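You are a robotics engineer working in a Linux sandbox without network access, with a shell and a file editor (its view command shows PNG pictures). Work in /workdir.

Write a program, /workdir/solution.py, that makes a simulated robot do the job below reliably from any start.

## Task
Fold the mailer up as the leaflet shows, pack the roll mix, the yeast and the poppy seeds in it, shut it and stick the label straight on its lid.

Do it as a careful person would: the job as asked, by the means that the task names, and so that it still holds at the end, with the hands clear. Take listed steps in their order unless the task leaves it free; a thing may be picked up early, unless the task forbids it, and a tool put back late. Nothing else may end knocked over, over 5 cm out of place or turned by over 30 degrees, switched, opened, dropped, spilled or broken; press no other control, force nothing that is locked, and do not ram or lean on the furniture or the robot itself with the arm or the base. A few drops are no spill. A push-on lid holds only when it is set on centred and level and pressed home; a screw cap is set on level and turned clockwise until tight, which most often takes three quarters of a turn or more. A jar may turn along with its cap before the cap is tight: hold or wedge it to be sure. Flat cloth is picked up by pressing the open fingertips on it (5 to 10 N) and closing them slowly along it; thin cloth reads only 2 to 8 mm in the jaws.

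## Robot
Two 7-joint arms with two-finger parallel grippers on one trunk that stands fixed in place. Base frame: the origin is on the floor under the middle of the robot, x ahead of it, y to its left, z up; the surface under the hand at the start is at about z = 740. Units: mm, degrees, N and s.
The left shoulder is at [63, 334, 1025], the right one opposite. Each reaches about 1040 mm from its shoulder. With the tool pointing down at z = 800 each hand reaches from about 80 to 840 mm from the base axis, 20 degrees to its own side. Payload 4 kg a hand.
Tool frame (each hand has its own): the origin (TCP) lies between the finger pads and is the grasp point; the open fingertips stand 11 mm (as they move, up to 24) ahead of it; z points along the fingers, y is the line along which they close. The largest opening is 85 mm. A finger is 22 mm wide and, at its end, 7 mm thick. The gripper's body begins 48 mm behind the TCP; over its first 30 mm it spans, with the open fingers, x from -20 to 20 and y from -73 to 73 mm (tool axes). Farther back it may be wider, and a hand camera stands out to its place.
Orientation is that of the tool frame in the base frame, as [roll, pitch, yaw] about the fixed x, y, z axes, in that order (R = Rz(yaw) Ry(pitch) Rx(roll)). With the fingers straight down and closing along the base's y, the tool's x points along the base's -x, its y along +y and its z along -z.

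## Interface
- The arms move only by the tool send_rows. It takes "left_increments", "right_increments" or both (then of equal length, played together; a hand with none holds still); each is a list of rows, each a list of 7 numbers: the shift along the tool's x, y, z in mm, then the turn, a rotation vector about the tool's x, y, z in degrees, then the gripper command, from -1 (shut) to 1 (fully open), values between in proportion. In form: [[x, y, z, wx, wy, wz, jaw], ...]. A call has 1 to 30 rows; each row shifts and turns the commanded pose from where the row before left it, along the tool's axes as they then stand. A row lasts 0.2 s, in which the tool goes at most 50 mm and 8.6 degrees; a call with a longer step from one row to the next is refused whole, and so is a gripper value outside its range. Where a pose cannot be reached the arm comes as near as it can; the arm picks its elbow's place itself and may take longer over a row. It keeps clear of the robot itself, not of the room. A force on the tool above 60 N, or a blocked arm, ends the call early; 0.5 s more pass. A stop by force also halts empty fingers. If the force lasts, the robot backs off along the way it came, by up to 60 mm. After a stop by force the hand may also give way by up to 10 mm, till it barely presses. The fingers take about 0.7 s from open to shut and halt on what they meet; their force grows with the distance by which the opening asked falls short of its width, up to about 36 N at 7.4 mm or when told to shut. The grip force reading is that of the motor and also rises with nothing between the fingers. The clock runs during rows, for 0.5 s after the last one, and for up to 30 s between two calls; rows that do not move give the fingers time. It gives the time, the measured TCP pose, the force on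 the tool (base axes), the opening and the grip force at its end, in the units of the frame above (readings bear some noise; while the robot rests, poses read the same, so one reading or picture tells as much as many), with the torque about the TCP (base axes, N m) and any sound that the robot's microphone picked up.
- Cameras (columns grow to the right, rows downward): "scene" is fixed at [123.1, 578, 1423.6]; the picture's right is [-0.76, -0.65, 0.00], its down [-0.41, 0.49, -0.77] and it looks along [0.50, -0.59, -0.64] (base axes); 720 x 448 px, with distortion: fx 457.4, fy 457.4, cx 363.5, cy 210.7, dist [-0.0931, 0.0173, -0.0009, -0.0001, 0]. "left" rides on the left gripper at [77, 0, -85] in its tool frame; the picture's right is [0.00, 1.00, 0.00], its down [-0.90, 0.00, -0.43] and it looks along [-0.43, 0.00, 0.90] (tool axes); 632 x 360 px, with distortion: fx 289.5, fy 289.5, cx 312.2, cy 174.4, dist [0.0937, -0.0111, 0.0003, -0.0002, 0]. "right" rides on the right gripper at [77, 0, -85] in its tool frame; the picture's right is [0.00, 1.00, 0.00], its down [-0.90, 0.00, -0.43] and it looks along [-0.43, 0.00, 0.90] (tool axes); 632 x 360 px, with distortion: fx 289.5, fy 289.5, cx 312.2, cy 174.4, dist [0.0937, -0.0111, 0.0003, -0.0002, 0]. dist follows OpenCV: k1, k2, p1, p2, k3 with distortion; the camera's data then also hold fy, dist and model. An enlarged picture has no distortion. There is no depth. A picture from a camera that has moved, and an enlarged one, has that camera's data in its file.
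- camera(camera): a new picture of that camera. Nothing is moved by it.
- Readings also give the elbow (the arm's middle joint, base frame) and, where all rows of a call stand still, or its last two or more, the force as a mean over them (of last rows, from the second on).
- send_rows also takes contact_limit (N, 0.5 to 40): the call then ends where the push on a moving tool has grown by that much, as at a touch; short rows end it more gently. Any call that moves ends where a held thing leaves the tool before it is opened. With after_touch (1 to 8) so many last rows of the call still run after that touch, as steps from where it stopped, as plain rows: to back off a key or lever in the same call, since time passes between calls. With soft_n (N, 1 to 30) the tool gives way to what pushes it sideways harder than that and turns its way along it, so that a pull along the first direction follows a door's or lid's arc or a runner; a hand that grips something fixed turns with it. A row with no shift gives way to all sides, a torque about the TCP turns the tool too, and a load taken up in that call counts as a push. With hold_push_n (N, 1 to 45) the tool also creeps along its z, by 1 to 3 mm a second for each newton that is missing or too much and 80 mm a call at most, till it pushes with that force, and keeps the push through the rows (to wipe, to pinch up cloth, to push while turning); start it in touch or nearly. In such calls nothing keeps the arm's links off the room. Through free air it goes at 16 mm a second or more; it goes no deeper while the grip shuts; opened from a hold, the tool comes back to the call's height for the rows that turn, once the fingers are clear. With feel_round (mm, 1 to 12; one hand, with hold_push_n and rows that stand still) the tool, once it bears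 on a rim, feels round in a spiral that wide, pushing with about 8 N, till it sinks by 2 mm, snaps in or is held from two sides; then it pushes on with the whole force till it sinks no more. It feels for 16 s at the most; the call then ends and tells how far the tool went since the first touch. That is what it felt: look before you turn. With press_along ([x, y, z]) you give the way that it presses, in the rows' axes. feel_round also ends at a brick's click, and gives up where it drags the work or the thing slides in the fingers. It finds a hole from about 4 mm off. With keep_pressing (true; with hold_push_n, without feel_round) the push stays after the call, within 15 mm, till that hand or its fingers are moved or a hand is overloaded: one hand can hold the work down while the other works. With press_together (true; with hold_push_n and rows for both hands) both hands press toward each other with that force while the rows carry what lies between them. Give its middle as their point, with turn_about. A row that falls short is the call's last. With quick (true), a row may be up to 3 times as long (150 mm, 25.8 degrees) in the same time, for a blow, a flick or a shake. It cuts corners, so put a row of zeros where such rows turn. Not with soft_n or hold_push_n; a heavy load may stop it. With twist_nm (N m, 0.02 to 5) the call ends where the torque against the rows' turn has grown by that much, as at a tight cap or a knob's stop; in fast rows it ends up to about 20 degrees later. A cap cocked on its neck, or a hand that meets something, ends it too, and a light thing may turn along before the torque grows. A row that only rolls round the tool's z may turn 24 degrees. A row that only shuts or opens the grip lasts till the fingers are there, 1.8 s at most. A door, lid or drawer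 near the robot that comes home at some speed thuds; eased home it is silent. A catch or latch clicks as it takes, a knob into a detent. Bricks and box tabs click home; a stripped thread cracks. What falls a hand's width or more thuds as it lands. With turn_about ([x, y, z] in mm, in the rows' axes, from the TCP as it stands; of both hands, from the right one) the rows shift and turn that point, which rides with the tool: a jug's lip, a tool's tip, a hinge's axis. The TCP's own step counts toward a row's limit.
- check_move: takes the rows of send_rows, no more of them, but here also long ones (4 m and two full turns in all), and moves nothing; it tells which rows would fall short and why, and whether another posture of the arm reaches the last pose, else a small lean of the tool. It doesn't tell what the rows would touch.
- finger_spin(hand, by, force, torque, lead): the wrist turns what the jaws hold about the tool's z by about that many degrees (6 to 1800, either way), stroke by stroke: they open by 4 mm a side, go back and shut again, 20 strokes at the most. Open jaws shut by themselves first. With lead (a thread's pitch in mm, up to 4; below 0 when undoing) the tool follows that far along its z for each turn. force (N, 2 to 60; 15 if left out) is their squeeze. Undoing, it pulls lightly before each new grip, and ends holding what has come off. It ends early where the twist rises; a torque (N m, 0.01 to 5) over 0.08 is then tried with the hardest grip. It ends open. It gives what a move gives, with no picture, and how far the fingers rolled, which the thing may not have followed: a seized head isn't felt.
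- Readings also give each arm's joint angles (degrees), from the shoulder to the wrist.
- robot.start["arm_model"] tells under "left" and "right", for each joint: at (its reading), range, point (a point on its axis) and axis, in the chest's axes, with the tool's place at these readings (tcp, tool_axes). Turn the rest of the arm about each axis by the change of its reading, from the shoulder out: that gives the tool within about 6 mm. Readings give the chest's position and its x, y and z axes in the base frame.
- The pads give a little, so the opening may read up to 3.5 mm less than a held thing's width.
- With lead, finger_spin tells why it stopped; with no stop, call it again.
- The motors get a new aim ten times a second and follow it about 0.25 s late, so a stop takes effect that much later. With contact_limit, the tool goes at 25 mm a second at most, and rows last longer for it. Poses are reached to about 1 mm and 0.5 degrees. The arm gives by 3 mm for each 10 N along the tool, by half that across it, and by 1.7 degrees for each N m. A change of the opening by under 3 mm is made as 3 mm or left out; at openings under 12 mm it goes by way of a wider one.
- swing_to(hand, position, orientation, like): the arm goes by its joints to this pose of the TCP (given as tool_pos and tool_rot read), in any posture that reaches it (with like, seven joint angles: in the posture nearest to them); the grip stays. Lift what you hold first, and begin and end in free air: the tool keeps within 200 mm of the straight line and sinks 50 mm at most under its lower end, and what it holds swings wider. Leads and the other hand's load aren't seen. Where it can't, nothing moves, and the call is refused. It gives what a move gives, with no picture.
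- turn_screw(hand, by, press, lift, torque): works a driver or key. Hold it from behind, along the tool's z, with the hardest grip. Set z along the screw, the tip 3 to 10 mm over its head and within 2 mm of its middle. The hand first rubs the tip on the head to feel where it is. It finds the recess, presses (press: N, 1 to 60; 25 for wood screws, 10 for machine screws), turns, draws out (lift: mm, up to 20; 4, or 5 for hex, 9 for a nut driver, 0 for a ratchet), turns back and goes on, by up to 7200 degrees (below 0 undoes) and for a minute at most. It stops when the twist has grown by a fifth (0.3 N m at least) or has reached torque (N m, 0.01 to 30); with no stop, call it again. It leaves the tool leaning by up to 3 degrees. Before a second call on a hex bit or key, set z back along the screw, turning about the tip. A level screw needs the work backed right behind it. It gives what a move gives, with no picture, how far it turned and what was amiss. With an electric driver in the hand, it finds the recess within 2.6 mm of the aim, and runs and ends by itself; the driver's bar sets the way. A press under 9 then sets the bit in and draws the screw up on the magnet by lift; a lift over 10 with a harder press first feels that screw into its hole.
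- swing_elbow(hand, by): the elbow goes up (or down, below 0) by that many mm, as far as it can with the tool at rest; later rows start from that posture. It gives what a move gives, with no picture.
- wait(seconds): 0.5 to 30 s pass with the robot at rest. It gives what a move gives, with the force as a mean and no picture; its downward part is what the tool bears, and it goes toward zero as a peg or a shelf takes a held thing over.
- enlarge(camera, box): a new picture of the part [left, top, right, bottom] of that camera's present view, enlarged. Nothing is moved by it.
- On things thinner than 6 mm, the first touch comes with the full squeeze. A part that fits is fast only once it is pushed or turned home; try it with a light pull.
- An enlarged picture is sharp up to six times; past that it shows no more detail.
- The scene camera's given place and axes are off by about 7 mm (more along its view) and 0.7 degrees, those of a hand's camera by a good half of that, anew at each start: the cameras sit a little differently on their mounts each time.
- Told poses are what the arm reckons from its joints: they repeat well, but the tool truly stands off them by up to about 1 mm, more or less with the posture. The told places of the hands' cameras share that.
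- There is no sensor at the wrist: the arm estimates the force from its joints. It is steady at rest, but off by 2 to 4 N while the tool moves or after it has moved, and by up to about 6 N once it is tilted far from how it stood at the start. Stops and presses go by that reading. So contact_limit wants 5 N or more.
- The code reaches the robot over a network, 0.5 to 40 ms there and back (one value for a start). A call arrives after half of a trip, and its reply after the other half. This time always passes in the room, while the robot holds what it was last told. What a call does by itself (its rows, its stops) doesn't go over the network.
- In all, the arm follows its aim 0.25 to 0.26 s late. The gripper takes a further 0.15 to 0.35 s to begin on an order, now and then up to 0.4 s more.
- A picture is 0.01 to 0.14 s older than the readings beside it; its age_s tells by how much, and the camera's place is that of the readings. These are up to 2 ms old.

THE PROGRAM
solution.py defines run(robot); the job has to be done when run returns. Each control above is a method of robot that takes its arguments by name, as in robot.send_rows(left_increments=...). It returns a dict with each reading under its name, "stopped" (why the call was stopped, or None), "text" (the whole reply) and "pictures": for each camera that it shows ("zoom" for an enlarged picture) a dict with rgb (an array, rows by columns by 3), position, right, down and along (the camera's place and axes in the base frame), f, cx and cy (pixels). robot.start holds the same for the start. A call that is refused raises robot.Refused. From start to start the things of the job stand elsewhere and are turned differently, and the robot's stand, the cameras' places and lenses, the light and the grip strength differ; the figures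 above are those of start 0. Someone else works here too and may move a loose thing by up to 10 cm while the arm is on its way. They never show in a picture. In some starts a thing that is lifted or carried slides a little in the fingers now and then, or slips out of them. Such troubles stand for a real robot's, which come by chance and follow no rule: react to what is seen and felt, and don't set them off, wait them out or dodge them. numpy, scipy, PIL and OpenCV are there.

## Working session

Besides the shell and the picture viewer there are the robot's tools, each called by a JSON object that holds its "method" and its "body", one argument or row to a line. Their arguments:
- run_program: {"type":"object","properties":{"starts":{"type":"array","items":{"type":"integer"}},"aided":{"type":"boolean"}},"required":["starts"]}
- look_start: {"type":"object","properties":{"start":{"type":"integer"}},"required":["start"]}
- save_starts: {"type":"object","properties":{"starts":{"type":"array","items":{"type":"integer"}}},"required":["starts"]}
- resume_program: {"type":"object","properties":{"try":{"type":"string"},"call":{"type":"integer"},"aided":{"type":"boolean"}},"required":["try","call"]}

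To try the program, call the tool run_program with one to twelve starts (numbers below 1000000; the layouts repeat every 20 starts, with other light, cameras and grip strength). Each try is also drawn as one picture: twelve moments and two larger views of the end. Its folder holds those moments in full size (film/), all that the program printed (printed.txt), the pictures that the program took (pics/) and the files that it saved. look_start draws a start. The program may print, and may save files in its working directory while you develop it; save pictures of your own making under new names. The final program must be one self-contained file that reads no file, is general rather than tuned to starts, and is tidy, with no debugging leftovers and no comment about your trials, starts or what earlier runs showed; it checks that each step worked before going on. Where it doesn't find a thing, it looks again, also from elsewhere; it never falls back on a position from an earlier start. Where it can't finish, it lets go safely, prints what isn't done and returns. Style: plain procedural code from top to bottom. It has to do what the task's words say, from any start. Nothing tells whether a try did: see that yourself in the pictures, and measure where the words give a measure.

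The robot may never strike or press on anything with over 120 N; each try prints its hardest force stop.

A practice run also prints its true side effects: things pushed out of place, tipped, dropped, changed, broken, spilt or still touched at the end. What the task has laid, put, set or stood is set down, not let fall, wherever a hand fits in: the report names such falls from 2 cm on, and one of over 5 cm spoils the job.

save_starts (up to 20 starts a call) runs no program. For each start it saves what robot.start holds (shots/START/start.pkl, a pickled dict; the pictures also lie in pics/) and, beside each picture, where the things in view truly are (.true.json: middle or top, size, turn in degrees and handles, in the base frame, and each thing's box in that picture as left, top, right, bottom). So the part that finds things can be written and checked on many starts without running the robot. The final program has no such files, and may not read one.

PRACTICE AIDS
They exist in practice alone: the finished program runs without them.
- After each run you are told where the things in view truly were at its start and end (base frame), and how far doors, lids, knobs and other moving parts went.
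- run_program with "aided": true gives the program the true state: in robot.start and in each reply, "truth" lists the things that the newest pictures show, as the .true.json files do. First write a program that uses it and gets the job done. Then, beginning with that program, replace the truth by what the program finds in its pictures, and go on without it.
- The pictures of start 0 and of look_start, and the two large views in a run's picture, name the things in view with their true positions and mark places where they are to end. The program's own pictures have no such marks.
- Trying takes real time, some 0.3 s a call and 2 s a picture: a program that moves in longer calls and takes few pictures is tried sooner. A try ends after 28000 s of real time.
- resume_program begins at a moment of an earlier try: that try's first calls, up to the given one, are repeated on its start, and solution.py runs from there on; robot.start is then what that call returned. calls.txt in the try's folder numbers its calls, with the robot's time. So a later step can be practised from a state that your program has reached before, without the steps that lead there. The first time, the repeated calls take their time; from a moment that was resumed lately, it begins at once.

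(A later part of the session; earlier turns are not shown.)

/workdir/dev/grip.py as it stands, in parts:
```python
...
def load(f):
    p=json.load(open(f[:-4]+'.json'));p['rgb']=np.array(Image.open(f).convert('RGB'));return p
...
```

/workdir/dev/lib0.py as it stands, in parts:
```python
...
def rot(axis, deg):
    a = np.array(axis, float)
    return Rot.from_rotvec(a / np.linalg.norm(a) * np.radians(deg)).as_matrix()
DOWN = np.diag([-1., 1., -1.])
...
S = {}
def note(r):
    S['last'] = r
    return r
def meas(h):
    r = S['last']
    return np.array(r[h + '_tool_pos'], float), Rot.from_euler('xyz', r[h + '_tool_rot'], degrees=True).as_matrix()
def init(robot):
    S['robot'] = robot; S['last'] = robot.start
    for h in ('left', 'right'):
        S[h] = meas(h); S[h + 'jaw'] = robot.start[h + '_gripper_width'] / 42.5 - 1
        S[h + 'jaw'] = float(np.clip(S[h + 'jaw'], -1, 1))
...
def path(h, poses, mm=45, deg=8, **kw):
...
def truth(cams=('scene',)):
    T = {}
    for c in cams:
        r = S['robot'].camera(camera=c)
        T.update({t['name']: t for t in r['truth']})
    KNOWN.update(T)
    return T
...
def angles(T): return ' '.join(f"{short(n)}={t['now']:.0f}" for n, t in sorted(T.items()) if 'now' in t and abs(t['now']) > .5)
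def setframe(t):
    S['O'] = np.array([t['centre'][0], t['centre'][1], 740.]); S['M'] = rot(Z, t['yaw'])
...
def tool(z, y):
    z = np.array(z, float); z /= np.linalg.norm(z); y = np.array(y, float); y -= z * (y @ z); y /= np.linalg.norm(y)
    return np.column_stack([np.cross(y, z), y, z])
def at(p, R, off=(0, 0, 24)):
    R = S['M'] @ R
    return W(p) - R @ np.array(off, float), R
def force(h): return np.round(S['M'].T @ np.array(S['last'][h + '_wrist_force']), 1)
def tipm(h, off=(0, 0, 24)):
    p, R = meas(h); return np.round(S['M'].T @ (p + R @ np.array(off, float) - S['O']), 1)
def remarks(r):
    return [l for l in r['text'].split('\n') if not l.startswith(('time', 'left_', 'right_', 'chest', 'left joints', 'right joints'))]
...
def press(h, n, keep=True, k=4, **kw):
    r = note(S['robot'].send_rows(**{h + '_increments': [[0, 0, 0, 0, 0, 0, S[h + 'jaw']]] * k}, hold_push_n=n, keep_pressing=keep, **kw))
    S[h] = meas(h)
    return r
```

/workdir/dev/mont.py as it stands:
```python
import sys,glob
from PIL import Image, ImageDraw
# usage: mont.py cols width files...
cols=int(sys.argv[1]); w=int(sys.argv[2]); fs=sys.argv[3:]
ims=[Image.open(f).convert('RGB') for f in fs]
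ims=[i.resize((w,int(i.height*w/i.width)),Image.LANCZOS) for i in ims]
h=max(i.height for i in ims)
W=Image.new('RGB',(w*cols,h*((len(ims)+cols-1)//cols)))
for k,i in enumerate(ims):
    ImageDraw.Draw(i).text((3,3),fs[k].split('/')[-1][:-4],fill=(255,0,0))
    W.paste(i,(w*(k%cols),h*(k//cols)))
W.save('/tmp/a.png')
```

{"method": "run_program", "body": {
  "starts": [13],
  "aided": true
}}

```text
start 13: the program ran to its end; ended at 93 s after 48 calls; force stops 0; side effects: kit box is still touched; picture: runs/010_start13/film.png
truly, at the start (base frame, mm): mailer middle [517.0, 39.0, 741.0], turned -89.0 degrees; roll mix middle [698.0, 312.0, 756.0], turned -30.0 degrees; mailer inside top [521.0, 39.0, 743.0], turned -89.0 degrees; yeast middle [461.0, 393.0, 750.0], turned -4.0 degrees; poppy seeds middle [612.0, 462.0, 750.0], turned -2.0 degrees; label middle [633.0, -195.0, 815.0], turned -65.0 degrees; mailer right outer wall middle [519.0, -89.0, 741.0], turned to -0.0 degrees (shut 90.0, open 0.0); mailer right wall top middle [520.0, -121.0, 741.0], turned to 0.0 degrees (shut 90.0, open 0.0); mailer right inner wall middle [520.0, -153.0, 741.0], turned to 0.0 degrees (shut 90.0, open 0.0); mailer right back ear middle [606.0, -81.0, 741.0], turned to 0.0 degrees (shut 90.0, open 0.0); label feeder middle [665.0, -180.0, 777.0], turned -65.0 degrees; mailer right front ear middle [432.0, -84.0, 741.0], turned to -0.0 degrees (shut 90.0, open 0.0); mailer back wall middle [605.0, 40.0, 741.0], turned to -0.0 degrees (shut 90.0, open 0.0); mailer right lid wing middle [695.0, -66.0, 741.0], turned to 0.0 degrees (shut 90.0, open 0.0); mailer front wall middle [429.0, 37.0, 741.0], turned to 0.0 degrees (shut 90.0, open 0.0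); mailer lid middle [691.0, 42.0, 741.0], turned to -0.0 degrees (shut 90.0, open 0.0)
truly, at the end (base frame, mm): mailer middle [519.0, 33.0, 741.0], turned -88.0 degrees; roll mix middle [698.0, 312.0, 756.0], turned -30.0 degrees; mailer inside top [523.0, 33.0, 743.0], turned -88.0 degrees; yeast middle [461.0, 393.0, 750.0], turned -4.0 degrees; poppy seeds middle [612.0, 462.0, 750.0], turned -2.0 degrees; label middle [633.0, -195.0, 815.0], turned -65.0 degrees; mailer front wall middle [431.0, 30.0, 742.0], turned to 0.9 degrees (shut 90.0, open 0.0); mailer back wall middle [607.0, 36.0, 741.0], turned to 0.0 degrees (shut 90.0, open 0.0); mailer left back ear middle [602.0, 156.0, 742.0], turned to 0.0 degrees (shut 90.0, open 0.0); mailer left outer wall middle [515.0, 160.0, 741.0], turned to 0.0 degrees (shut 90.0, open 0.0); mailer right front ear middle [436.0, -91.0, 742.0], turned to 0.0 degrees (shut 90.0, open 0.0); mailer left wall top middle [514.0, 193.0, 742.0], turned to -0.0 degrees (shut 90.0, open 0.0); mailer left inner wall middle [513.0, 224.0, 742.0], turned to -0.0 degrees (shut 90.0, open 0.0); mailer left front ear middle [429.0, 151.0, 742.0], turned to -0.0 degrees (shut 90.0, open 0.0); mailer left lid wing middle [691.0, 146.0, 742.0], turned to 0.0 degrees (shut 90.0, open 0.0); mailer right outer wall middle [523.0, -95.0, 742.0], turned to 0.0 degrees (shut 90.0, open 0.0)
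truly, parts that move: mailer right outer wall turns from 90 (shut) to 0 (open) degrees: -0 at the start, -0 to -0 on the way, 0 at the end; mailer right wall top turns from 90 (shut) to 0 (open) degrees: 0 at the start, 0 to 0 on the way, -0 at the end; mailer right inner wall turns from 90 (shut) to 0 (open) degrees: 0 at the start, 0 to 0 on the way, 0 at the end; mailer right back ear turns from 90 (shut) to 0 (open) degrees: 0 at the start, 0 to 0 on the way, 0 at the end; mailer right front ear turns from 90 (shut) to 0 (open) degrees: -0 at the start, -0 to -0 on the way, 0 at the end; mailer back wall turns from 90 (shut) to 0 (open) degrees: -0 at the start, -0 to -0 on the way, 0 at the end; mailer right lid wing turns from 90 (shut) to 0 (open) degrees: 0 at the start, 0 to 0 on the way, 0 at the end; mailer front wall turns from 90 (shut) to 0 (open) degrees: 0 at the start, 0 to 0.9 on the way, 0.9 at the end
4.1 [-47.1  35.9   6.6] [-12.2  -3.   27.9] []
0 [  60.4 -115.8   -0.1] [-0.1 -5.1  4.9]  [518.0, 36.0, 741.0] 0 []
10 [  60.3 -111.4    9.1] [ 1.1  0.5 -0.4] FW=1 [519.0, 35.0, 741.0] 0 []
20 [  59.6 -108.    17.5] [ 0.4  0.9 -1.1] FW=1 [519.0, 35.0, 741.0] 0 []
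30 [  59.7 -104.2   25.7] [-0.2  0.7  0. ] FW=1 [519.0, 35.0, 741.0] 0 []
40 [ 59.9 -98.1  32.1] [-0.6  0.5 -0.2] FW=1 [519.0, 35.0, 741.0] 0 []
50 [ 60.2 -91.3  38.3] [ 0.9 -0.7 -1.5] FW=1 [519.0, 35.0, 741.0] 0 []
60 [ 60.2 -84.1  42.2] [ 1.   0.5 -2.2] FW=1 [519.0, 35.0, 741.0] 0 []
75 [ 60.4 -72.2  45.8] [ 0.7  0.4 -2.8] FW=1 [519.0, 35.0, 741.0] 0 []
back [  60.3 -105.6   12.1] [-0.5  0.3  1.5] FW=1 [519.0, 35.0, 741.0] 0 []
90 [ 60.5 -59.3  46.9] [ 1.6  0.8 -0.8] FW=1 [519.0, 35.0, 741.0] 0 []
back [  60.5 -105.6   12.1] [ 0.1  1.  -0.6] FW=1 [519.0, 35.0, 741.0] 0 []
105 [ 60.2 -47.2  45.9] [-1.2 -0.2  0.5] FW=1 [519.0, 35.0, 741.0] 0 []
back [  60.5 -105.8   12.4] [-0.3 -2.1  1.3] FW=1 [519.0, 35.0, 741.0] 0 []
120 [ 60.4 -34.9  40.7] [ 1.1 -1.3  0.7] FW=1 [519.0, 35.0, 741.0] 0 []
back [  61.  -105.5   11.7] [0.4 0.1 2.2] FW=1 [519.0, 34.0, 741.0] 0 []
135 [ 60.6 -25.8  33.3] [ 1.2 -0.5  0.2] FW=1 [519.0, 34.0, 741.0] 0 []
back [  60.3 -105.5   11.6] [-1.4  0.   3.1] FW=1 [519.0, 34.0, 741.0] 0 []
150 [ 60.3 -17.1  23.8] [-0.9 -1.2  0.4] FW=1 [519.0, 34.0, 741.0] 0 []
back [  60.3 -105.9   11.7] [1.3 0.7 0.5] FW=1 [519.0, 34.0, 741.0] 0 []
165 [ 60.6 -12.6  12. ] [-1.2 -0.7  0.7] FW=1 [519.0, 34.0, 741.0] 0 []
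back [  60.7 -106.1   11.5] [1.4 2.  1. ] FW=1 [519.0, 34.0, 741.0] 0 []
20s [  60.7 -106.1   11.5] [1.4 2.  1. ] FW=1 [519.0, 34.0, 741.0] 0 []
50s [  60.7 -106.1   11.5] [1.4 2.  1. ] FW=1 [519.0, 33.0, 741.0] 0 []
```

```bash
cd /workdir/dev; cat >> lib0.py <<'EOF'
def hold(h, n):
    return press(h, n, press_along=[float(x) for x in S[h][1].T @ -Z])
EOF
cat > e1.py <<'EOF'
def run(robot):
    init(robot)
    T = {t['name']: t for t in robot.start['truth']}
    setframe(T['mailer'])
    RL = tool([0.5, -0.3, -1], [-1, 0, 0])
    S['leftjaw'] = S['rightjaw'] = -1
    path('left', [at([-70, 35, 100], RL), at([-70, 35, 10], RL)])
    r = hold('left', 30); print(r['time'], tipm('left'), force('left'), remarks(r))
    RR = tool([0, 0, -1], [0, 1, 0]); off = (0, 7, 24)
    U = 60
    path('right', [at([U, -135, 60], RR, off), at([U, -128, 10], RR, off), at([U, -124, -1.5], RR, off), at([U, -112, -1.5], RR, off)])
    def rep(a):
        T = truth(); print(a, tipm('right', off), force('right'), angles(T), T['mailer']['centre'], remarks(S['last']))
    rep(0)
    def arc(a, r, dz=0):
        c, s = np.cos(np.radians(a)), np.sin(np.radians(a))
        return at([U, -59 - r * c, -1 + r * s + dz], RR, off)
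    for a in (10, 20, 30, 45, 60):
        r = path('right', [arc(a, 53 - a / 12)], mm=4); rep(a)
    for a in (75, 90, 105, 120, 135, 150):
        path('right', [arc(b, 48) for b in range(30, a + 1, 15)] if a > 75 else [arc(a, 48)], mm=15); rep(a)
        path('right', [arc(b, 48) for b in range(a, 14, -15)], mm=15); rep('back')
    robot.wait(seconds=30); rep('30s')
EOF
cat lib0.py e1.py > ../solution.py
```

```text
(no output)
```

{"method": "run_program", "body": {
  "starts": [13],
  "aided": true
}}

```text
start 13: the program ran to its end; ended at 68 s after 40 calls; force stops 0; side effects: kit box is still touched; picture: runs/011_start13/film.png
truly, at the start (base frame, mm): mailer middle [517.0, 39.0, 741.0], turned -89.0 degrees; roll mix middle [698.0, 312.0, 756.0], turned -30.0 degrees; mailer inside top [521.0, 39.0, 743.0], turned -89.0 degrees; yeast middle [461.0, 393.0, 750.0], turned -4.0 degrees; poppy seeds middle [612.0, 462.0, 750.0], turned -2.0 degrees; label middle [633.0, -195.0, 815.0], turned -65.0 degrees; mailer right outer wall middle [519.0, -89.0, 741.0], turned to -0.0 degrees (shut 90.0, open 0.0); mailer right wall top middle [520.0, -121.0, 741.0], turned to 0.0 degrees (shut 90.0, open 0.0); mailer right inner wall middle [520.0, -153.0, 741.0], turned to 0.0 degrees (shut 90.0, open 0.0); mailer right back ear middle [606.0, -81.0, 741.0], turned to 0.0 degrees (shut 90.0, open 0.0); label feeder middle [665.0, -180.0, 777.0], turned -65.0 degrees; mailer right front ear middle [432.0, -84.0, 741.0], turned to -0.0 degrees (shut 90.0, open 0.0); mailer back wall middle [605.0, 40.0, 741.0], turned to -0.0 degrees (shut 90.0, open 0.0); mailer right lid wing middle [695.0, -66.0, 741.0], turned to 0.0 degrees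 (shut 90.0, open 0.0); mailer front wall middle [429.0, 37.0, 741.0], turned to 0.0 degrees (shut 90.0, open 0.0); mailer lid middle [691.0, 42.0, 741.0], turned to -0.0 degrees (shut 90.0, open 0.0)
truly, at the end (base frame, mm): mailer middle [520.0, 37.0, 741.0], turned -88.0 degrees; roll mix middle [698.0, 312.0, 756.0], turned -30.0 degrees; mailer inside top [524.0, 37.0, 743.0], turned -88.0 degrees; yeast middle [461.0, 393.0, 750.0], turned -4.0 degrees; poppy seeds middle [612.0, 462.0, 750.0], turned -2.0 degrees; label middle [633.0, -195.0, 815.0], turned -65.0 degrees; mailer left back ear middle [603.0, 161.0, 742.0], turned to 0.0 degrees (shut 90.0, open 0.0); mailer left outer wall middle [516.0, 165.0, 742.0], turned to 0.0 degrees (shut 90.0, open 0.0); mailer front wall middle [432.0, 35.0, 742.0], turned to 0.9 degrees (shut 90.0, open 0.0); mailer right front ear middle [437.0, -86.0, 742.0], turned to 0.0 degrees (shut 90.0, open 0.0); mailer left wall top middle [515.0, 197.0, 742.0], turned to -0.0 degrees (shut 90.0, open 0.0); mailer back wall middle [608.0, 40.0, 741.0], turned to 0.0 degrees (shut 90.0, open 0.0); mailer left inner wall middle [514.0, 229.0, 742.0], turned to -0.0 degrees (shut 90.0, open 0.0); mailer left front ear middle [429.0, 156.0, 742.0], turned to -0.0 degrees (shut 90.0, open 0.0); mailer left lid wing middle [692.0, 151.0, 741.0], turned to 0.0 degrees (shut 90.0, open 0.0); mailer right outer wall middle [524.0, -90.0, 742.0], turned to 0.0 degrees (shut 90.0, open 0.0)
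truly, parts that move: mailer right outer wall turns from 90 (shut) to 0 (open) degrees: -0 at the start, -0 to -0 on the way, 0 at the end; mailer right wall top turns from 90 (shut) to 0 (open) degrees: 0 at the start, 0 to 0 on the way, -0 at the end; mailer right inner wall turns from 90 (shut) to 0 (open) degrees: 0 at the start, 0 to 0 on the way, 0 at the end; mailer right back ear turns from 90 (shut) to 0 (open) degrees: 0 at the start, 0 to 0 on the way, 0 at the end; mailer right front ear turns from 90 (shut) to 0 (open) degrees: -0 at the start, -0 to -0 on the way, 0 at the end; mailer back wall turns from 90 (shut) to 0 (open) degrees: -0 at the start, -0 to -0 on the way, 0 at the end; mailer right lid wing turns from 90 (shut) to 0 (open) degrees: 0 at the start, 0 to 0 on the way, 0 at the end; mailer front wall turns from 90 (shut) to 0 (open) degrees: 0 at the start, 0 to 0.9 on the way, 0.9 at the end
3.7 [-69.8  35.4   6.6] [-4.9 -7.4 28.8] []
0 [  59.8 -115.5    0.2] [ 0.8 -8.4  6.9]  [517.0, 39.0, 741.0] []
10 [  60.2 -110.8    8.1] [-0.2  0.  -1.7] FW=1 [519.0, 38.0, 741.0] []
20 [  59.9 -108.    16.9] [ 0.1  1.3 -2. ] FW=1 [519.0, 38.0, 741.0] []
30 [  60.3 -102.9   25. ] [-0.7 -0.1 -1.1] FW=1 [519.0, 38.0, 741.0] []
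45 [ 59.9 -94.8  33.8] [-0.3 -1.2 -1.8] FW=1 [519.0, 38.0, 741.0] []
60 [ 59.8 -83.8  41. ] [ 0.8  1.  -2.8] FW=1 [519.0, 38.0, 741.0] []
75 [ 60.  -72.4  45.6] [ 0.5  1.2 -2.6] FW=1 [519.0, 38.0, 741.0] []
back [  60.9 -106.2   11.6] [-1.3  0.7  1. ] FW=1 [519.0, 38.0, 741.0] []
90 [ 60.4 -59.5  46.7] [ 0.6 -0.  -0.2] FW=1 [519.0, 38.0, 741.0] []
back [  60.6 -105.9   11.5] [-0.4  1.   0.7] FW=1 [519.0, 38.0, 741.0] []
105 [ 59.9 -47.   45.3] [-1.  -0.1  0.2] FW=1 [519.0, 38.0, 741.0] []
back [  60.5 -105.6   11.7] [-0.3 -1.9  0.5] FW=1 [519.0, 38.0, 741.0] []
120 [ 60.2 -36.3  40.5] [ 0.4 -1.5 -0.1] FW=1 [519.0, 38.0, 741.0] []
back [  60.4 -106.    11.2] [ 0.7 -0.   1.8] FW=1 [519.0, 38.0, 741.0] []
135 [ 60.4 -25.3  32.8] [1.1 0.1 0.5] FW=1 [519.0, 38.0, 741.0] []
back [  60.3 -106.1   11. ] [-0.7 -0.8  1.9] FW=1 [519.0, 37.0, 741.0] []
150 [ 60.5 -17.9  22.6] [-1.6 -1.7  1.1] FW=1 [519.0, 37.0, 741.0] []
back [  59.9 -105.9   11.3] [1.2 0.2 1. ] FW=1 [519.0, 37.0, 741.0] []
30s [  59.9 -105.9   11.3] [1.2 0.2 1. ] FW=1 [520.0, 37.0, 741.0] []
```

```bash
cd /workdir/dev; cat >> lib0.py <<'EOF'
def roll(h, deg):
    n = int(np.ceil(abs(deg) / 23))
    r = note(S['robot'].send_rows(**{h + '_increments': [[0, 0, 0, 0, 0, deg / n, S[h + 'jaw']]] * n}))
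    S[h] = (S[h][0], S[h][1] @ rot(Z, deg))
    return r
def along(h, d): return [float(x) for x in S[h][1].T @ S['M'] @ np.array(d, float)]
EOF
cat > e1.py <<'EOF'
def run(robot):
    init(robot)
    T = {t['name']: t for t in robot.start['truth']}
    setframe(T['mailer'])
    RL = tool([0, -0.6, -1], [1, 0, 0])
    S['rightjaw'] = -1
    roll('left', 175)
    o = (0, 0, 11)
    path('left', [at([-30, 40, 100], RL, o), at([-30, 40, 12], RL, o)])
    r = hold('left', 30); print(r['time'], tipm('left', o), force('left'), remarks(r))
    RR = tool([0, 0, -1], [0, 1, 0]); off = (0, 7, 24)
    roll('right', 175)
    RR = tool([0, 0, -1], [0, -1, 0]); off = (0, -7, 24)
    print(np.round(S['right'][1], 1), np.round(S['M'] @ RR, 1))
    roll('right', 90)
    U = 35
    path('right', [at([U, -135, 60], RR, off), at([U, -128, 10], RR, off), at([U, -124, -1.5], RR, off), at([U, -117, -1.5], RR, off)])
    def rep(a):
        T = truth(); print(a, S['last']['time'], tipm('right', off), force('right'), angles(T), T['mailer']['centre'], remarks(S['last']))
    rep(0)
    def arc(a, r, dz=0):
        c, s = np.cos(np.radians(a)), np.sin(np.radians(a))
        return at([U, -59 - r * c, -1 + r * s + dz], RR, off)
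    for a in (10, 20, 30):
        p = tipm('right', off) + [0, 0, 9]
        r = path('right', [at(p, RR, off)], mm=2, hold_push_n=7, press_along=along('right', [0, 1, 0])); S['right'] = meas('right'); rep(a)
    for a in (45, 60):
        r = path('right', [arc(a, 53 - a / 12)], mm=4); rep(a)
    for a in (75, 90, 105, 120, 135, 150):
        path('right', [arc(b, 48) for b in range(30, a + 1, 15)] if a > 75 else [arc(a, 48)], mm=15); rep(a)
        if a == 75 and truth()['mailer front wall']['now'] < 20: return
        path('right', [arc(b, 48) for b in range(a, 14, -15)], mm=15); rep('back')
    robot.wait(seconds=30); rep('30s')
EOF
cat lib0.py e1.py > ../solution.py
```

```text
(no output)
```

{"method": "run_program", "body": {
  "starts": [13],
  "aided": true
}}

```text
start 13: the program ran to its end; ended at 20 s after 20 calls; force stops 0; side effects: none; picture: runs/012_start13/film.png
truly, at the start (base frame, mm): mailer middle [517.0, 39.0, 741.0], turned -89.0 degrees; roll mix middle [698.0, 312.0, 756.0], turned -30.0 degrees; mailer inside top [521.0, 39.0, 743.0], turned -89.0 degrees; yeast middle [461.0, 393.0, 750.0], turned -4.0 degrees; poppy seeds middle [612.0, 462.0, 750.0], turned -2.0 degrees; label middle [633.0, -195.0, 815.0], turned -65.0 degrees; mailer right outer wall middle [519.0, -89.0, 741.0], turned to -0.0 degrees (shut 90.0, open 0.0); mailer right wall top middle [520.0, -121.0, 741.0], turned to 0.0 degrees (shut 90.0, open 0.0); mailer right inner wall middle [520.0, -153.0, 741.0], turned to 0.0 degrees (shut 90.0, open 0.0); mailer right back ear middle [606.0, -81.0, 741.0], turned to 0.0 degrees (shut 90.0, open 0.0); label feeder middle [665.0, -180.0, 777.0], turned -65.0 degrees; mailer right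 front ear middle [432.0, -84.0, 741.0], turned to -0.0 degrees (shut 90.0, open 0.0); mailer back wall middle [605.0, 40.0, 741.0], turned to -0.0 degrees (shut 90.0, open 0.0); mailer right lid wing middle [695.0, -66.0, 741.0], turned to 0.0 degrees (shut 90.0, open 0.0); mailer front wall middle [429.0, 37.0, 741.0], turned to 0.0 degrees (shut 90.0, open 0.0); mailer lid middle [691.0, 42.0, 741.0], turned to -0.0 degrees (shut 90.0, open 0.0)
truly, at the end (base frame, mm): mailer middle [517.0, 39.0, 741.0], turned -89.0 degrees; roll mix middle [698.0, 312.0, 756.0], turned -30.0 degrees; mailer inside top [521.0, 39.0, 743.0], turned -89.0 degrees; yeast middle [461.0, 393.0, 750.0], turned -4.0 degrees; poppy seeds middle [612.0, 462.0, 750.0], turned -2.0 degrees; label middle [633.0, -195.0, 815.0], turned -65.0 degrees; mailer front wall middle [429.0, 37.0, 741.0], turned to 0.0 degrees (shut 90.0, open 0.0); mailer right front ear middle [432.0, -84.0, 741.0], turned to -0.0 degrees (shut 90.0, open 0.0); mailer right outer wall middle [519.0, -89.0, 741.0], turned to -0.0 degrees (shut 90.0, open 0.0); mailer right wall top middle [520.0, -121.0, 741.0], turned to 0.0 degrees (shut 90.0, open 0.0); mailer left front ear middle [428.0, 158.0, 741.0], turned to -0.0 degrees (shut 90.0, open 0.0); mailer back wall middle [605.0, 40.0, 741.0], turned to -0.0 degrees (shut 90.0, open 0.0); mailer right inner wall middle [520.0, -153.0, 741.0], turned to 0.0 degrees (shut 90.0, open 0.0); mailer left outer wall middle [515.0, 166.0, 741.0], turned to -0.0 degrees (shut 90.0, open 0.0); mailer right back ear middle [606.0, -81.0, 741.0], turned to 0.0 degrees (shut 90.0, open 0.0); mailer left wall top middle [514.0, 199.0, 741.0], turned to 0.0 degrees (shut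 90.0, open 0.0)
truly, parts that move: mailer right outer wall turns from 90 (shut) to 0 (open) degrees: -0 at the start, -0 to -0 on the way, -0 at the end; mailer right wall top turns from 90 (shut) to 0 (open) degrees: 0 at the start, 0 to 0 on the way, 0 at the end; mailer right inner wall turns from 90 (shut) to 0 (open) degrees: 0 at the start, 0 to 0 on the way, 0 at the end; mailer right back ear turns from 90 (shut) to 0 (open) degrees: 0 at the start, 0 to 0 on the way, 0 at the end; mailer right front ear turns from 90 (shut) to 0 (open) degrees: -0 at the start, -0 to -0 on the way, -0 at the end; mailer back wall turns from 90 (shut) to 0 (open) degrees: -0 at the start, -0 to -0 on the way, -0 at the end; mailer right lid wing turns from 90 (shut) to 0 (open) degrees: 0 at the start, 0 to 0 on the way, 0 at the end; mailer front wall turns from 90 (shut) to 0 (open) degrees: 0 at the start, 0 to 0 on the way, 0 at the end
3.6 [-289.1  -67.4  293.4] [ 1.3 -0.5 -0.5] []
[[ 1.   0.1  0. ]
 [ 0.1 -1.  -0. ]
 [-0.   0.  -1. ]] [[ 0. -1.  0.]
 [-1. -0.  0.]
 [ 0.  0. -1.]]
0 11.1 [  34.8 -118.6    0.3] [-0.6 -5.   7.7]  [517.0, 39.0, 741.0] []
10 12.8 [  35.4 -111.4   10. ] [-0.  -0.8 -2.2]  [517.0, 39.0, 741.0] []
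20 14.4 [ 35.4 -96.6  18.7] [ 0.3  0.4 -2.2]  [517.0, 39.0, 741.0] []
30 16.0 [ 34.9 -82.1  27.5] [-0.7  0.3 -1. ]  [517.0, 39.0, 741.0] []
45 17.3 [ 35.5 -93.7  34.4] [0. 2. 0.]  [517.0, 39.0, 741.0] []
60 18.7 [ 35.4 -82.7  40.7] [-0.5  0.2  0.5]  [517.0, 39.0, 741.0] []
75 19.5 [ 35.1 -71.4  45.9] [-0.4  0.9 -1.4]  [517.0, 39.0, 741.0] []
```

```bash
cd /workdir; head -8 runs/012_start13/calls.txt; python3 dev/mont.py 3 480 runs/012_start13/film/0[1235]*.png runs/012_start13/film/0[68]*.png
```

```text
1 1.5 s send_rows
2 2.2 s send_rows
3 3.6 s send_rows
4 6.5 s send_rows
5 8.6 s send_rows
6 11.1 s send_rows
7 11.1 s camera
8 12.8 s send_rows
```

View /tmp/a.png

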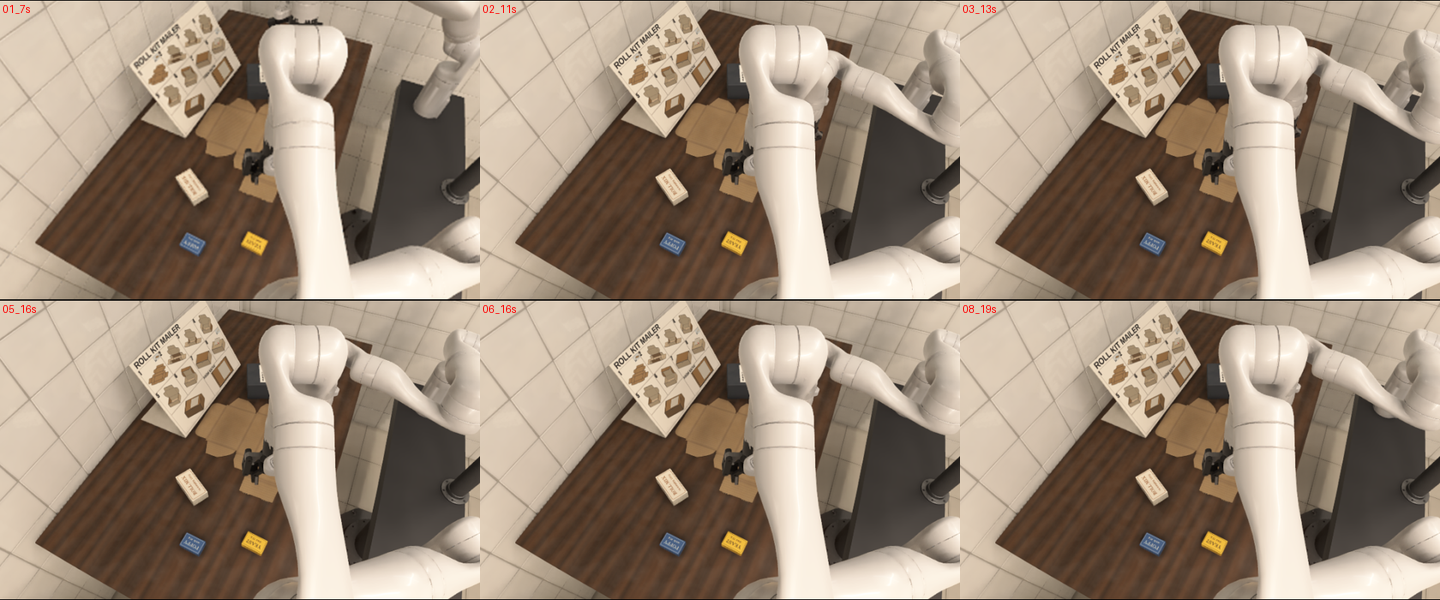

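```bash
cd /workdir/dev; python3 - <<'EOF'
s=open('lib0.py').read()
s=s.replace("""def note(r):
    S['last'] = r
""","""def note(r):
    S['last'] = r
    if remarks(r): print('  !', r['time'], remarks(r))
""")
open('lib0.py','w').write(s)
e=open('e1.py').read()
e=e.replace("    roll('left', 175)\n","    print(robot.start['left_joint angles']); r = roll('left', 175); print(r['text'])\n").replace("    r = hold('left', 30);","    if tipm('left')[2] > 50: return\n    r = hold('left', 30);")
open('e1.py','w').write(e)
EOF
cat lib0.py e1.py > ../solution.py
```

```text
(no output)
```

{"method": "run_program", "body": {
  "starts": [13],
  "aided": true
}}

```text
start 13: the program ran to its end; ended at 2 s after 2 calls; force stops 0; side effects: none; picture: runs/013_start13/film.png
truly, at the start (base frame, mm): mailer middle [517.0, 39.0, 741.0], turned -89.0 degrees; roll mix middle [698.0, 312.0, 756.0], turned -30.0 degrees; mailer inside top [521.0, 39.0, 743.0], turned -89.0 degrees; yeast middle [461.0, 393.0, 750.0], turned -4.0 degrees; poppy seeds middle [612.0, 462.0, 750.0], turned -2.0 degrees; label middle [633.0, -195.0, 815.0], turned -65.0 degrees; mailer right outer wall middle [519.0, -89.0, 741.0], turned to -0.0 degrees (shut 90.0, open 0.0); mailer right wall top middle [520.0, -121.0, 741.0], turned to 0.0 degrees (shut 90.0, open 0.0); mailer right inner wall middle [520.0, -153.0, 741.0], turned to 0.0 degrees (shut 90.0, open 0.0); mailer right back ear middle [606.0, -81.0, 741.0], turned to 0.0 degrees (shut 90.0, open 0.0); label feeder middle [665.0, -180.0, 777.0], turned -65.0 degrees; mailer right front ear middle [432.0, -84.0, 741.0], turned to -0.0 degrees (shut 90.0, open 0.0); mailer back wall middle [605.0, 40.0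, 741.0], turned to -0.0 degrees (shut 90.0, open 0.0); mailer right lid wing middle [695.0, -66.0, 741.0], turned to 0.0 degrees (shut 90.0, open 0.0); mailer front wall middle [429.0, 37.0, 741.0], turned to 0.0 degrees (shut 90.0, open 0.0); mailer lid middle [691.0, 42.0, 741.0], turned to -0.0 degrees (shut 90.0, open 0.0)
truly, at the end (base frame, mm): mailer middle [517.0, 39.0, 741.0], turned -89.0 degrees; roll mix middle [698.0, 312.0, 756.0], turned -30.0 degrees; mailer inside top [521.0, 39.0, 743.0], turned -89.0 degrees; yeast middle [461.0, 393.0, 750.0], turned -4.0 degrees; poppy seeds middle [612.0, 462.0, 750.0], turned -2.0 degrees; label middle [633.0, -195.0, 815.0], turned -65.0 degrees; mailer right outer wall middle [519.0, -89.0, 741.0], turned to -0.0 degrees (shut 90.0, open 0.0); mailer right wall top middle [520.0, -121.0, 741.0], turned to 0.0 degrees (shut 90.0, open 0.0); mailer right inner wall middle [520.0, -153.0, 741.0], turned to 0.0 degrees (shut 90.0, open 0.0); mailer right back ear middle [606.0, -81.0, 741.0], turned to 0.0 degrees (shut 90.0, open 0.0); label feeder middle [665.0, -180.0, 777.0], turned -65.0 degrees; mailer right front ear middle [432.0, -84.0, 741.0], turned to -0.0 degrees (shut 90.0, open 0.0); mailer back wall middle [605.0, 40.0, 741.0], turned to -0.0 degrees (shut 90.0, open 0.0); mailer right lid wing middle [695.0, -66.0, 741.0], turned to 0.0 degrees (shut 90.0, open 0.0); mailer front wall middle [429.0, 37.0, 741.0], turned to 0.0 degrees (shut 90.0, open 0.0); mailer lid middle [691.0, 42.0, 741.0], turned to -0.0 degrees (shut 90.0, open 0.0)
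truly, parts that move: mailer right outer wall turns from 90 (shut) to 0 (open) degrees: -0 at the start, -0 to -0 on the way, -0 at the end; mailer right wall top turns from 90 (shut) to 0 (open) degrees: 0 at the start, 0 to 0 on the way, 0 at the end; mailer right inner wall turns from 90 (shut) to 0 (open) degrees: 0 at the start, 0 to 0 on the way, 0 at the end; mailer right back ear turns from 90 (shut) to 0 (open) degrees: 0 at the start, 0 to 0 on the way, 0 at the end; mailer right front ear turns from 90 (shut) to 0 (open) degrees: -0 at the start, -0 to -0 on the way, -0 at the end; mailer back wall turns from 90 (shut) to 0 (open) degrees: -0 at the start, -0 to -0 on the way, -0 at the end; mailer right lid wing turns from 90 (shut) to 0 (open) degrees: 0 at the start, 0 to 0 on the way, 0 at the end; mailer front wall turns from 90 (shut) to 0 (open) degrees: 0 at the start, 0 to 0 on the way, 0 at the end
[-48.2, 39.7, -95.3, 88.2, 39.7, 94.7, 135.3]
  ! 1.5 ['left hand out of reach, approached as far as the arm can: row 3 (row 3: joint 6, 7 at its end (1 is at the shoulder); short by 1.0 mm and 3.0 degrees)']
time: 1.5
left_tool_pos: [445.3, 310.0, 1073.2]
left_tool_rot: [179.9, 0.3, 117.4]
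left_wrist_force: [0.5, -0.6, 0.1]
left_ft_torque: [0.19, -0.03, 0.0]
left_gripper_width: 85.3
left_grip_force: 0.1
left_joint angles: [-37.8, 61.3, -121.2, 88.7, 58.2, 117.5, 175.5]
left_elbow: [340.0, 567.0, 1231.0]
left hand out of reach, approached as far as the arm can: row 3 (row 3: joint 6, 7 at its end (1 is at the shoulder); short by 1.0 mm and 3.0 degrees)
right_tool_pos: [533.7, -100.4, 989.3]
right_tool_rot: [-180.0, 0.0, -180.0]
right_wrist_force: [0.1, -0.1, 0.2]
right_ft_torque: [-0.09, -0.02, -0.07]
right_gripper_width: 85.3
right_grip_force: 0.0
right_joint angles: [9.3, 35.4, -30.1, 72.4, 17.4, 76.6, 141.2]
right_elbow: [299.2, -296.9, 1369.9]
left joints allow a turn about the tool's z of: [0.0, -360.0]
chest position: [-0.2, 0.1, 1024.6]
chest axes: [[1.0, 0.0, 0.0], [0.0, 1.0, 0.0001], [0.0, -0.0001, 1.0]]
  ! 2.2 ['left hand out of reach, approached as far as the arm can: row 1 (row 1: joint 6, 7 at its end (1 is at the shoulder); short by 33.0 mm and 3.0 degrees)']
```

```bash
cd /workdir
python3 -c "
import pickle,numpy as np
np.set_printoptions(suppress=True,linewidth=200,precision=2)
from scipy.spatial.transform import Rotation as Rot
for s in range(20):
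    d=pickle.load(open(f'shots/{s}/start.pkl','rb'))
    print(s,np.round(d['left_joint angles']),np.round(d['right_joint angles']),d['arm_model']['left']['point'][0],d['arm_model']['right']['point'][0])
for s in (0,13):
  d=pickle.load(open(f'shots/{s}/start.pkl','rb'))
  for h in ('left','right'):
    m=d['arm_model'][h];P=np.array(m['point']);A=np.array(m['axis']);t=np.array(m['tcp']);T=np.array(m['tool_axes'])
    for i in range(7):
        R=Rot.from_rotvec(-A[i]/np.linalg.norm(A[i])*np.radians(m['at'][i])).as_matrix()
        P[i+1:]=(P[i+1:]-P[i])@R.T+P[i];A[i+1:]=A[i+1:]@R.T;t=R@(t-P[i])+P[i];T=T@R.T
    print(h,np.round(P,1).tolist(),np.round(A,3).tolist(),t,np.round(T,3).tolist())
"
```

```text
0 [  38.   34.   73.   91.  -33.   79. -142.] [ -2.  34. -39.  80.  22.  74. 141.] [60.0, 330.0, -128.4] [60.0, -330.0, -128.4]
1 [   6.   15.   30.   86.   -8.   81. -156.] [ 58.  26.  38.  77. -16.  82. 160.] [60.0, 330.0, -128.4] [60.0, -330.0, -128.4]
2 [-27.  26. -58.  83.  22.  83. 149.] [-13.  32. -52.  80.  25.  79. 141.] [60.0, 330.0, -128.4] [60.0, -330.0, -128.4]
3 [  28.   23.   53.   91.  -19.   75. -152.] [ 38.  17.  -6.  85.   2.  78. 135.] [60.0, 330.0, -128.4] [60.0, -330.0, -128.4]
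4 [  22.   19.   56.   93.  -16.   76. -144.] [ 48.  21.   2.  79.  -1.  80. 134.] [60.0, 330.0, -128.4] [60.0, -330.0, -128.4]
5 [  33.   24.   64.   81.  -21.   88. -150.] [ 31.  30. -11.  79.   6.  72. 138.] [60.0, 330.0, -128.4] [60.0, -330.0, -128.4]
6 [  25.   24.   48.   82.  -18.   82. -157.] [ 34.  16. -11.  87.   3.  77. 136.] [60.0, 330.0, -128.4] [60.0, -330.0, -128.4]
7 [ -6.  16. -38.  89.  10.  78. 146.] [-27.  31. -63.  85.  27.  81. 143.] [60.0, 330.0, -128.4] [60.0, -330.0, -128.4]
8 [117. -40.  75.  95.  38.  95. 138.] [ 10.  20. -28.  80.  10.  83. 142.] [60.0, 330.0, -128.4] [60.0, -330.0, -128.4]
9 [-38.  31. -71.  90.  29.  80. 144.] [  4.  33. -36.  71.  19.  82. 142.] [60.0, 330.0, -128.4] [60.0, -330.0, -128.4]
10 [ -5.  31. -40.  80.  20.  76. 144.] [ -2.  19. -38.  84.  12.  81. 143.] [60.0, 330.0, -128.4] [60.0, -330.0, -128.4]
11 [  20.   21.   56.   81.  -18.   87. -145.] [ 34.  17. -10.  90.   3.  74. 135.] [60.0, 330.0, -128.4] [60.0, -330.0, -128.4]
12 [ -14.   15.   27.   83.   -7.   84. -139.] [ 51.  27.   0.  76.  -0.  77. 129.] [60.0, 330.0, -128.4] [60.0, -330.0, -128.4]
13 [-48.  40. -95.  88.  40.  95. 135.] [  9.  35. -30.  72.  17.  77. 141.] [60.0, 330.0, -128.4] [60.0, -330.0, -128.4]
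14 [ -4.  27. -31.  85.  14.  72. 151.] [-28.  34. -69.  85.  32.  82. 139.] [60.0, 330.0, -128.4] [60.0, -330.0, -128.4]
15 [138. -45.  82.  87.  45.  98. 128.] [  4.  33. -36.  71.  19.  82. 142.] [60.0, 330.0, -128.4] [60.0, -330.0, -128.4]
16 [  36.   32.   60.   82.  -27.   81. -155.] [ 10.  35. -28.  74.  16.  75. 143.] [60.0, 330.0, -128.4] [60.0, -330.0, -128.4]
17 [  25.   24.   63.   88.  -22.   81. -141.] [ 29.  28. -11.  80.   6.  72. 139.] [60.0, 330.0, -128.4] [60.0, -330.0, -128.4]
18 [-34.  42. -68.  81.  38.  82. 146.] [ 11.  21. -28.  78.  10.  83. 142.] [60.0, 330.0, -128.4] [60.0, -330.0, -128.4]
19 [-28.  44. -72.  83.  42.  82. 137.] [ -6.  32. -42.  80.  21.  76. 143.] [60.0, 330.0, -128.4] [60.0, -330.0, -128.4]
left [[60.0, 330.0, -128.4], [60.0, 335.3, 0.0], [60.0, 341.8, 210.3], [60.0, 335.5, 420.8], [60.1, 329.1, 629.2], [60.0, 328.9, 735.1], [60.0, 328.7, 902.6]] [[0.0, 0.0, -1.0], [-0.0, 1.0, 0.0], [0.0, 0.0, 1.0], [-0.0, 1.0, -0.0], [0.0, 0.0, 1.0], [0.0, 1.0, 0.0], [0.0, -0.0, 1.0]] [  60.02  328.8  1044.58] [[-1.0, 0.0, 0.0], [-0.0, -1.0, -0.0], [0.0, -0.0, 1.0]]
right [[60.0, -330.0, -128.4], [60.0, -335.4, 0.0], [60.0, -341.7, 210.3], [60.0, -335.4, 420.8], [60.0, -329.0, 629.2], [60.0, -328.7, 735.1], [60.0, -328.6, 902.6]] [[0.0, 0.0, 1.0], [0.0, 1.0, 0.0], [0.0, -0.0, -1.0], [0.0, 1.0, -0.0], [0.0, 0.0, -1.0], [0.0, 1.0, -0.0], [0.0, -0.0, -1.0]] [  59.94 -328.69 1044.6 ] [[-1.0, 0.0, -0.0], [-0.0, -1.0, 0.0], [-0.0, 0.0, 1.0]]
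left [[60.0, 330.0, -128.4], [60.0, 335.4, 0.0], [60.0, 341.7, 210.4], [60.0, 335.3, 420.8], [60.0, 329.0, 629.1], [60.0, 328.8, 735.1], [60.0, 328.7, 902.5]] [[0.0, 0.0, -1.0], [0.0, 1.0, 0.0], [-0.0, -0.0, 1.0], [0.0, 1.0, -0.0], [-0.0, 0.0, 1.0], [-0.0, 1.0, -0.0], [-0.0, 0.0, 1.0]] [  59.99  328.71 1044.57] [[-1.0, -0.0, -0.0], [0.0, -1.0, 0.0], [-0.0, 0.0, 1.0]]
right [[60.0, -330.0, -128.4], [60.0, -335.4, -0.0], [60.0, -341.8, 210.3], [60.0, -335.4, 420.8], [60.0, -329.1, 629.2], [60.0, -328.8, 735.2], [60.0, -328.7, 902.7]] [[0.0, 0.0, 1.0], [0.0, 1.0, 0.0], [-0.0, -0.0, -1.0], [0.0, 1.0, 0.0], [-0.0, -0.0, -1.0], [0.0, 1.0, 0.0], [-0.0, 0.0, -1.0]] [  60.04 -328.7  1044.67] [[-1.0, 0.0, 0.0], [-0.0, -1.0, -0.0], [0.0, -0.0, 1.0]]
```

```bash
cd /workdir/dev; cat >> lib0.py <<'EOF'
LIMIT = np.array([175, 126, 175, 145, 175, 117, 175.])
def posture(h, p, R, swivel):
    s = 1 if h == 'left' else -1
    sh = np.array([60, 330 * s, 1025.]); w = p - 309.5 * R[:, 2]
    d = np.linalg.norm(w - sh); n = (w - sh) / d
    if d > 730: return None
    a = (420.8 ** 2 - 314.3 ** 2 + d * d) / (2 * d)
    if abs(a) >= 420.8: return None
    up = Z - n * n[2]; up /= np.linalg.norm(up)
    e = sh + a * n + np.sqrt(420.8 ** 2 - a * a) * (rot(n, -s * swivel) @ up)
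    def aim(v): return np.degrees(np.arctan2(v[1], v[0])), np.degrees(np.arccos(np.clip(v[2] / np.linalg.norm(v), -1, 1)))
    q1, q2 = aim(e - sh); A = rot(Z, q1) @ rot(Y, q2)
    q3, q4 = aim(A.T @ (w - e)); A = A @ rot(Z, q3) @ rot(Y, q4)
    q5, q6 = aim(A.T @ R[:, 2]); A = A @ rot(Z, q5) @ rot(Y, q6)
    q7, _ = aim(-A.T @ R[:, 0])
    return np.array([-s * q1, q2, s * q3, q4, s * q5, q6, s * q7])
def swing(h, p, R, sw=20):
    best = None
    for a in range(-40, 81, 5):
        q = posture(h, p, R, a)
        if q is None: continue
        c = abs(a - sw) + 5 * max(0, 20 - (LIMIT - abs(q)).min())
        if best is None or c < best[0]: best = c, q
    r = note(S['robot'].swing_to(hand=h, position=[float(x) for x in p], orientation=[float(x) for x in Rot.from_matrix(R).as_euler('xyz', degrees=True)], like=[float(x) for x in best[1]]))
    print('swing', h, r['time'], np.round(best[1]), np.round(r[h + '_joint angles']), np.round(meas(h)[0] - p, 1))
    S[h] = (np.array(p, float), R)
    return r
EOF
python3 - <<'EOF'
exec(open('lib0.py').read())
for sw in (-30,-20,0,20): print(np.round(posture('left',np.array([499.6,378.8,1000.6]),DOWN,sw)),np.round(posture('right',np.array([522.3,-150.4,981.6]),DOWN,sw)))
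EOF
cat > e1.py <<'EOF'
def run(robot):
    init(robot)
    T = {t['name']: t for t in robot.start['truth']}
    setframe(T['mailer'])
    RL = tool([0.2, -0.5, -1], [1, 0, 0])
    S['rightjaw'] = -1
    o = (0, 0, 11)
    swing('left', *at([-30, 40, 150], RL, o))
    path('left', [at([-30, 40, 20], RL, o)])
    r = hold('left', 30); print(r['time'], tipm('left', o), force('left'))
    RR = tool([0, 0.1, -1], [0, -1, 0]); off = (0, -7, 24)
    U = 35
    swing('right', *at([U, -135, 150], RR, off))
    path('right', [at([U, -128, 10], RR, off), at([U, -124, 0], RR, off), at([U, -115, 0], RR, off)])
    def rep(a):
        T = truth(); print(a, S['last']['time'], tipm('right', off), force('right'), angles(T), T['mailer']['centre'])
    rep(0)
    def arc(a, r, dz=0):
        c, s = np.cos(np.radians(a)), np.sin(np.radians(a))
        return at([U, -59 - r * c, -1 + r * s + dz], RR, off)
    for a in (0, 10, 20, 30):
        p = tipm('right', off) + [0, 0, 9 if a else 0]
        r = path('right', [at(p, RR, off)], mm=2, hold_push_n=7, press_along=along('right', [0, 1, 0])); S['right'] = meas('right'); rep(a)
    for a in (45, 60):
        r = path('right', [arc(a, 53 - a / 12)], mm=4); rep(a)
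    for a in (75, 90, 105, 120, 135, 150):
        path('right', [arc(b, 48) for b in range(30, a + 1, 15)] if a > 75 else [arc(a, 48)], mm=15); rep(a)
        if a == 75 and truth()['mailer front wall']['now'] < 20: return
        path('right', [arc(b, 48) for b in range(a, 14, -15)], mm=15); rep('back')
    robot.wait(seconds=30); rep('30s')
EOF
cat lib0.py e1.py > ../solution.py
```

```text
[  31.   30.   58.   90.  -26.   75. -149.] [  50.   35.   50.   81.  -27.   76. -179.]
[  23.   25.   43.   90.  -18.   72. -157.] [ 42.  32.  35.  81. -18.  73. 174.]
[  -6.   21.    0.   90.   -0.   70. -174.] [ 21.  28.   0.  81.  -0.  71. 159.]
[-35.  25. -43.  90.  18.  72. 170.] [  0.  32. -35.  81.  18.  73. 143.]
```

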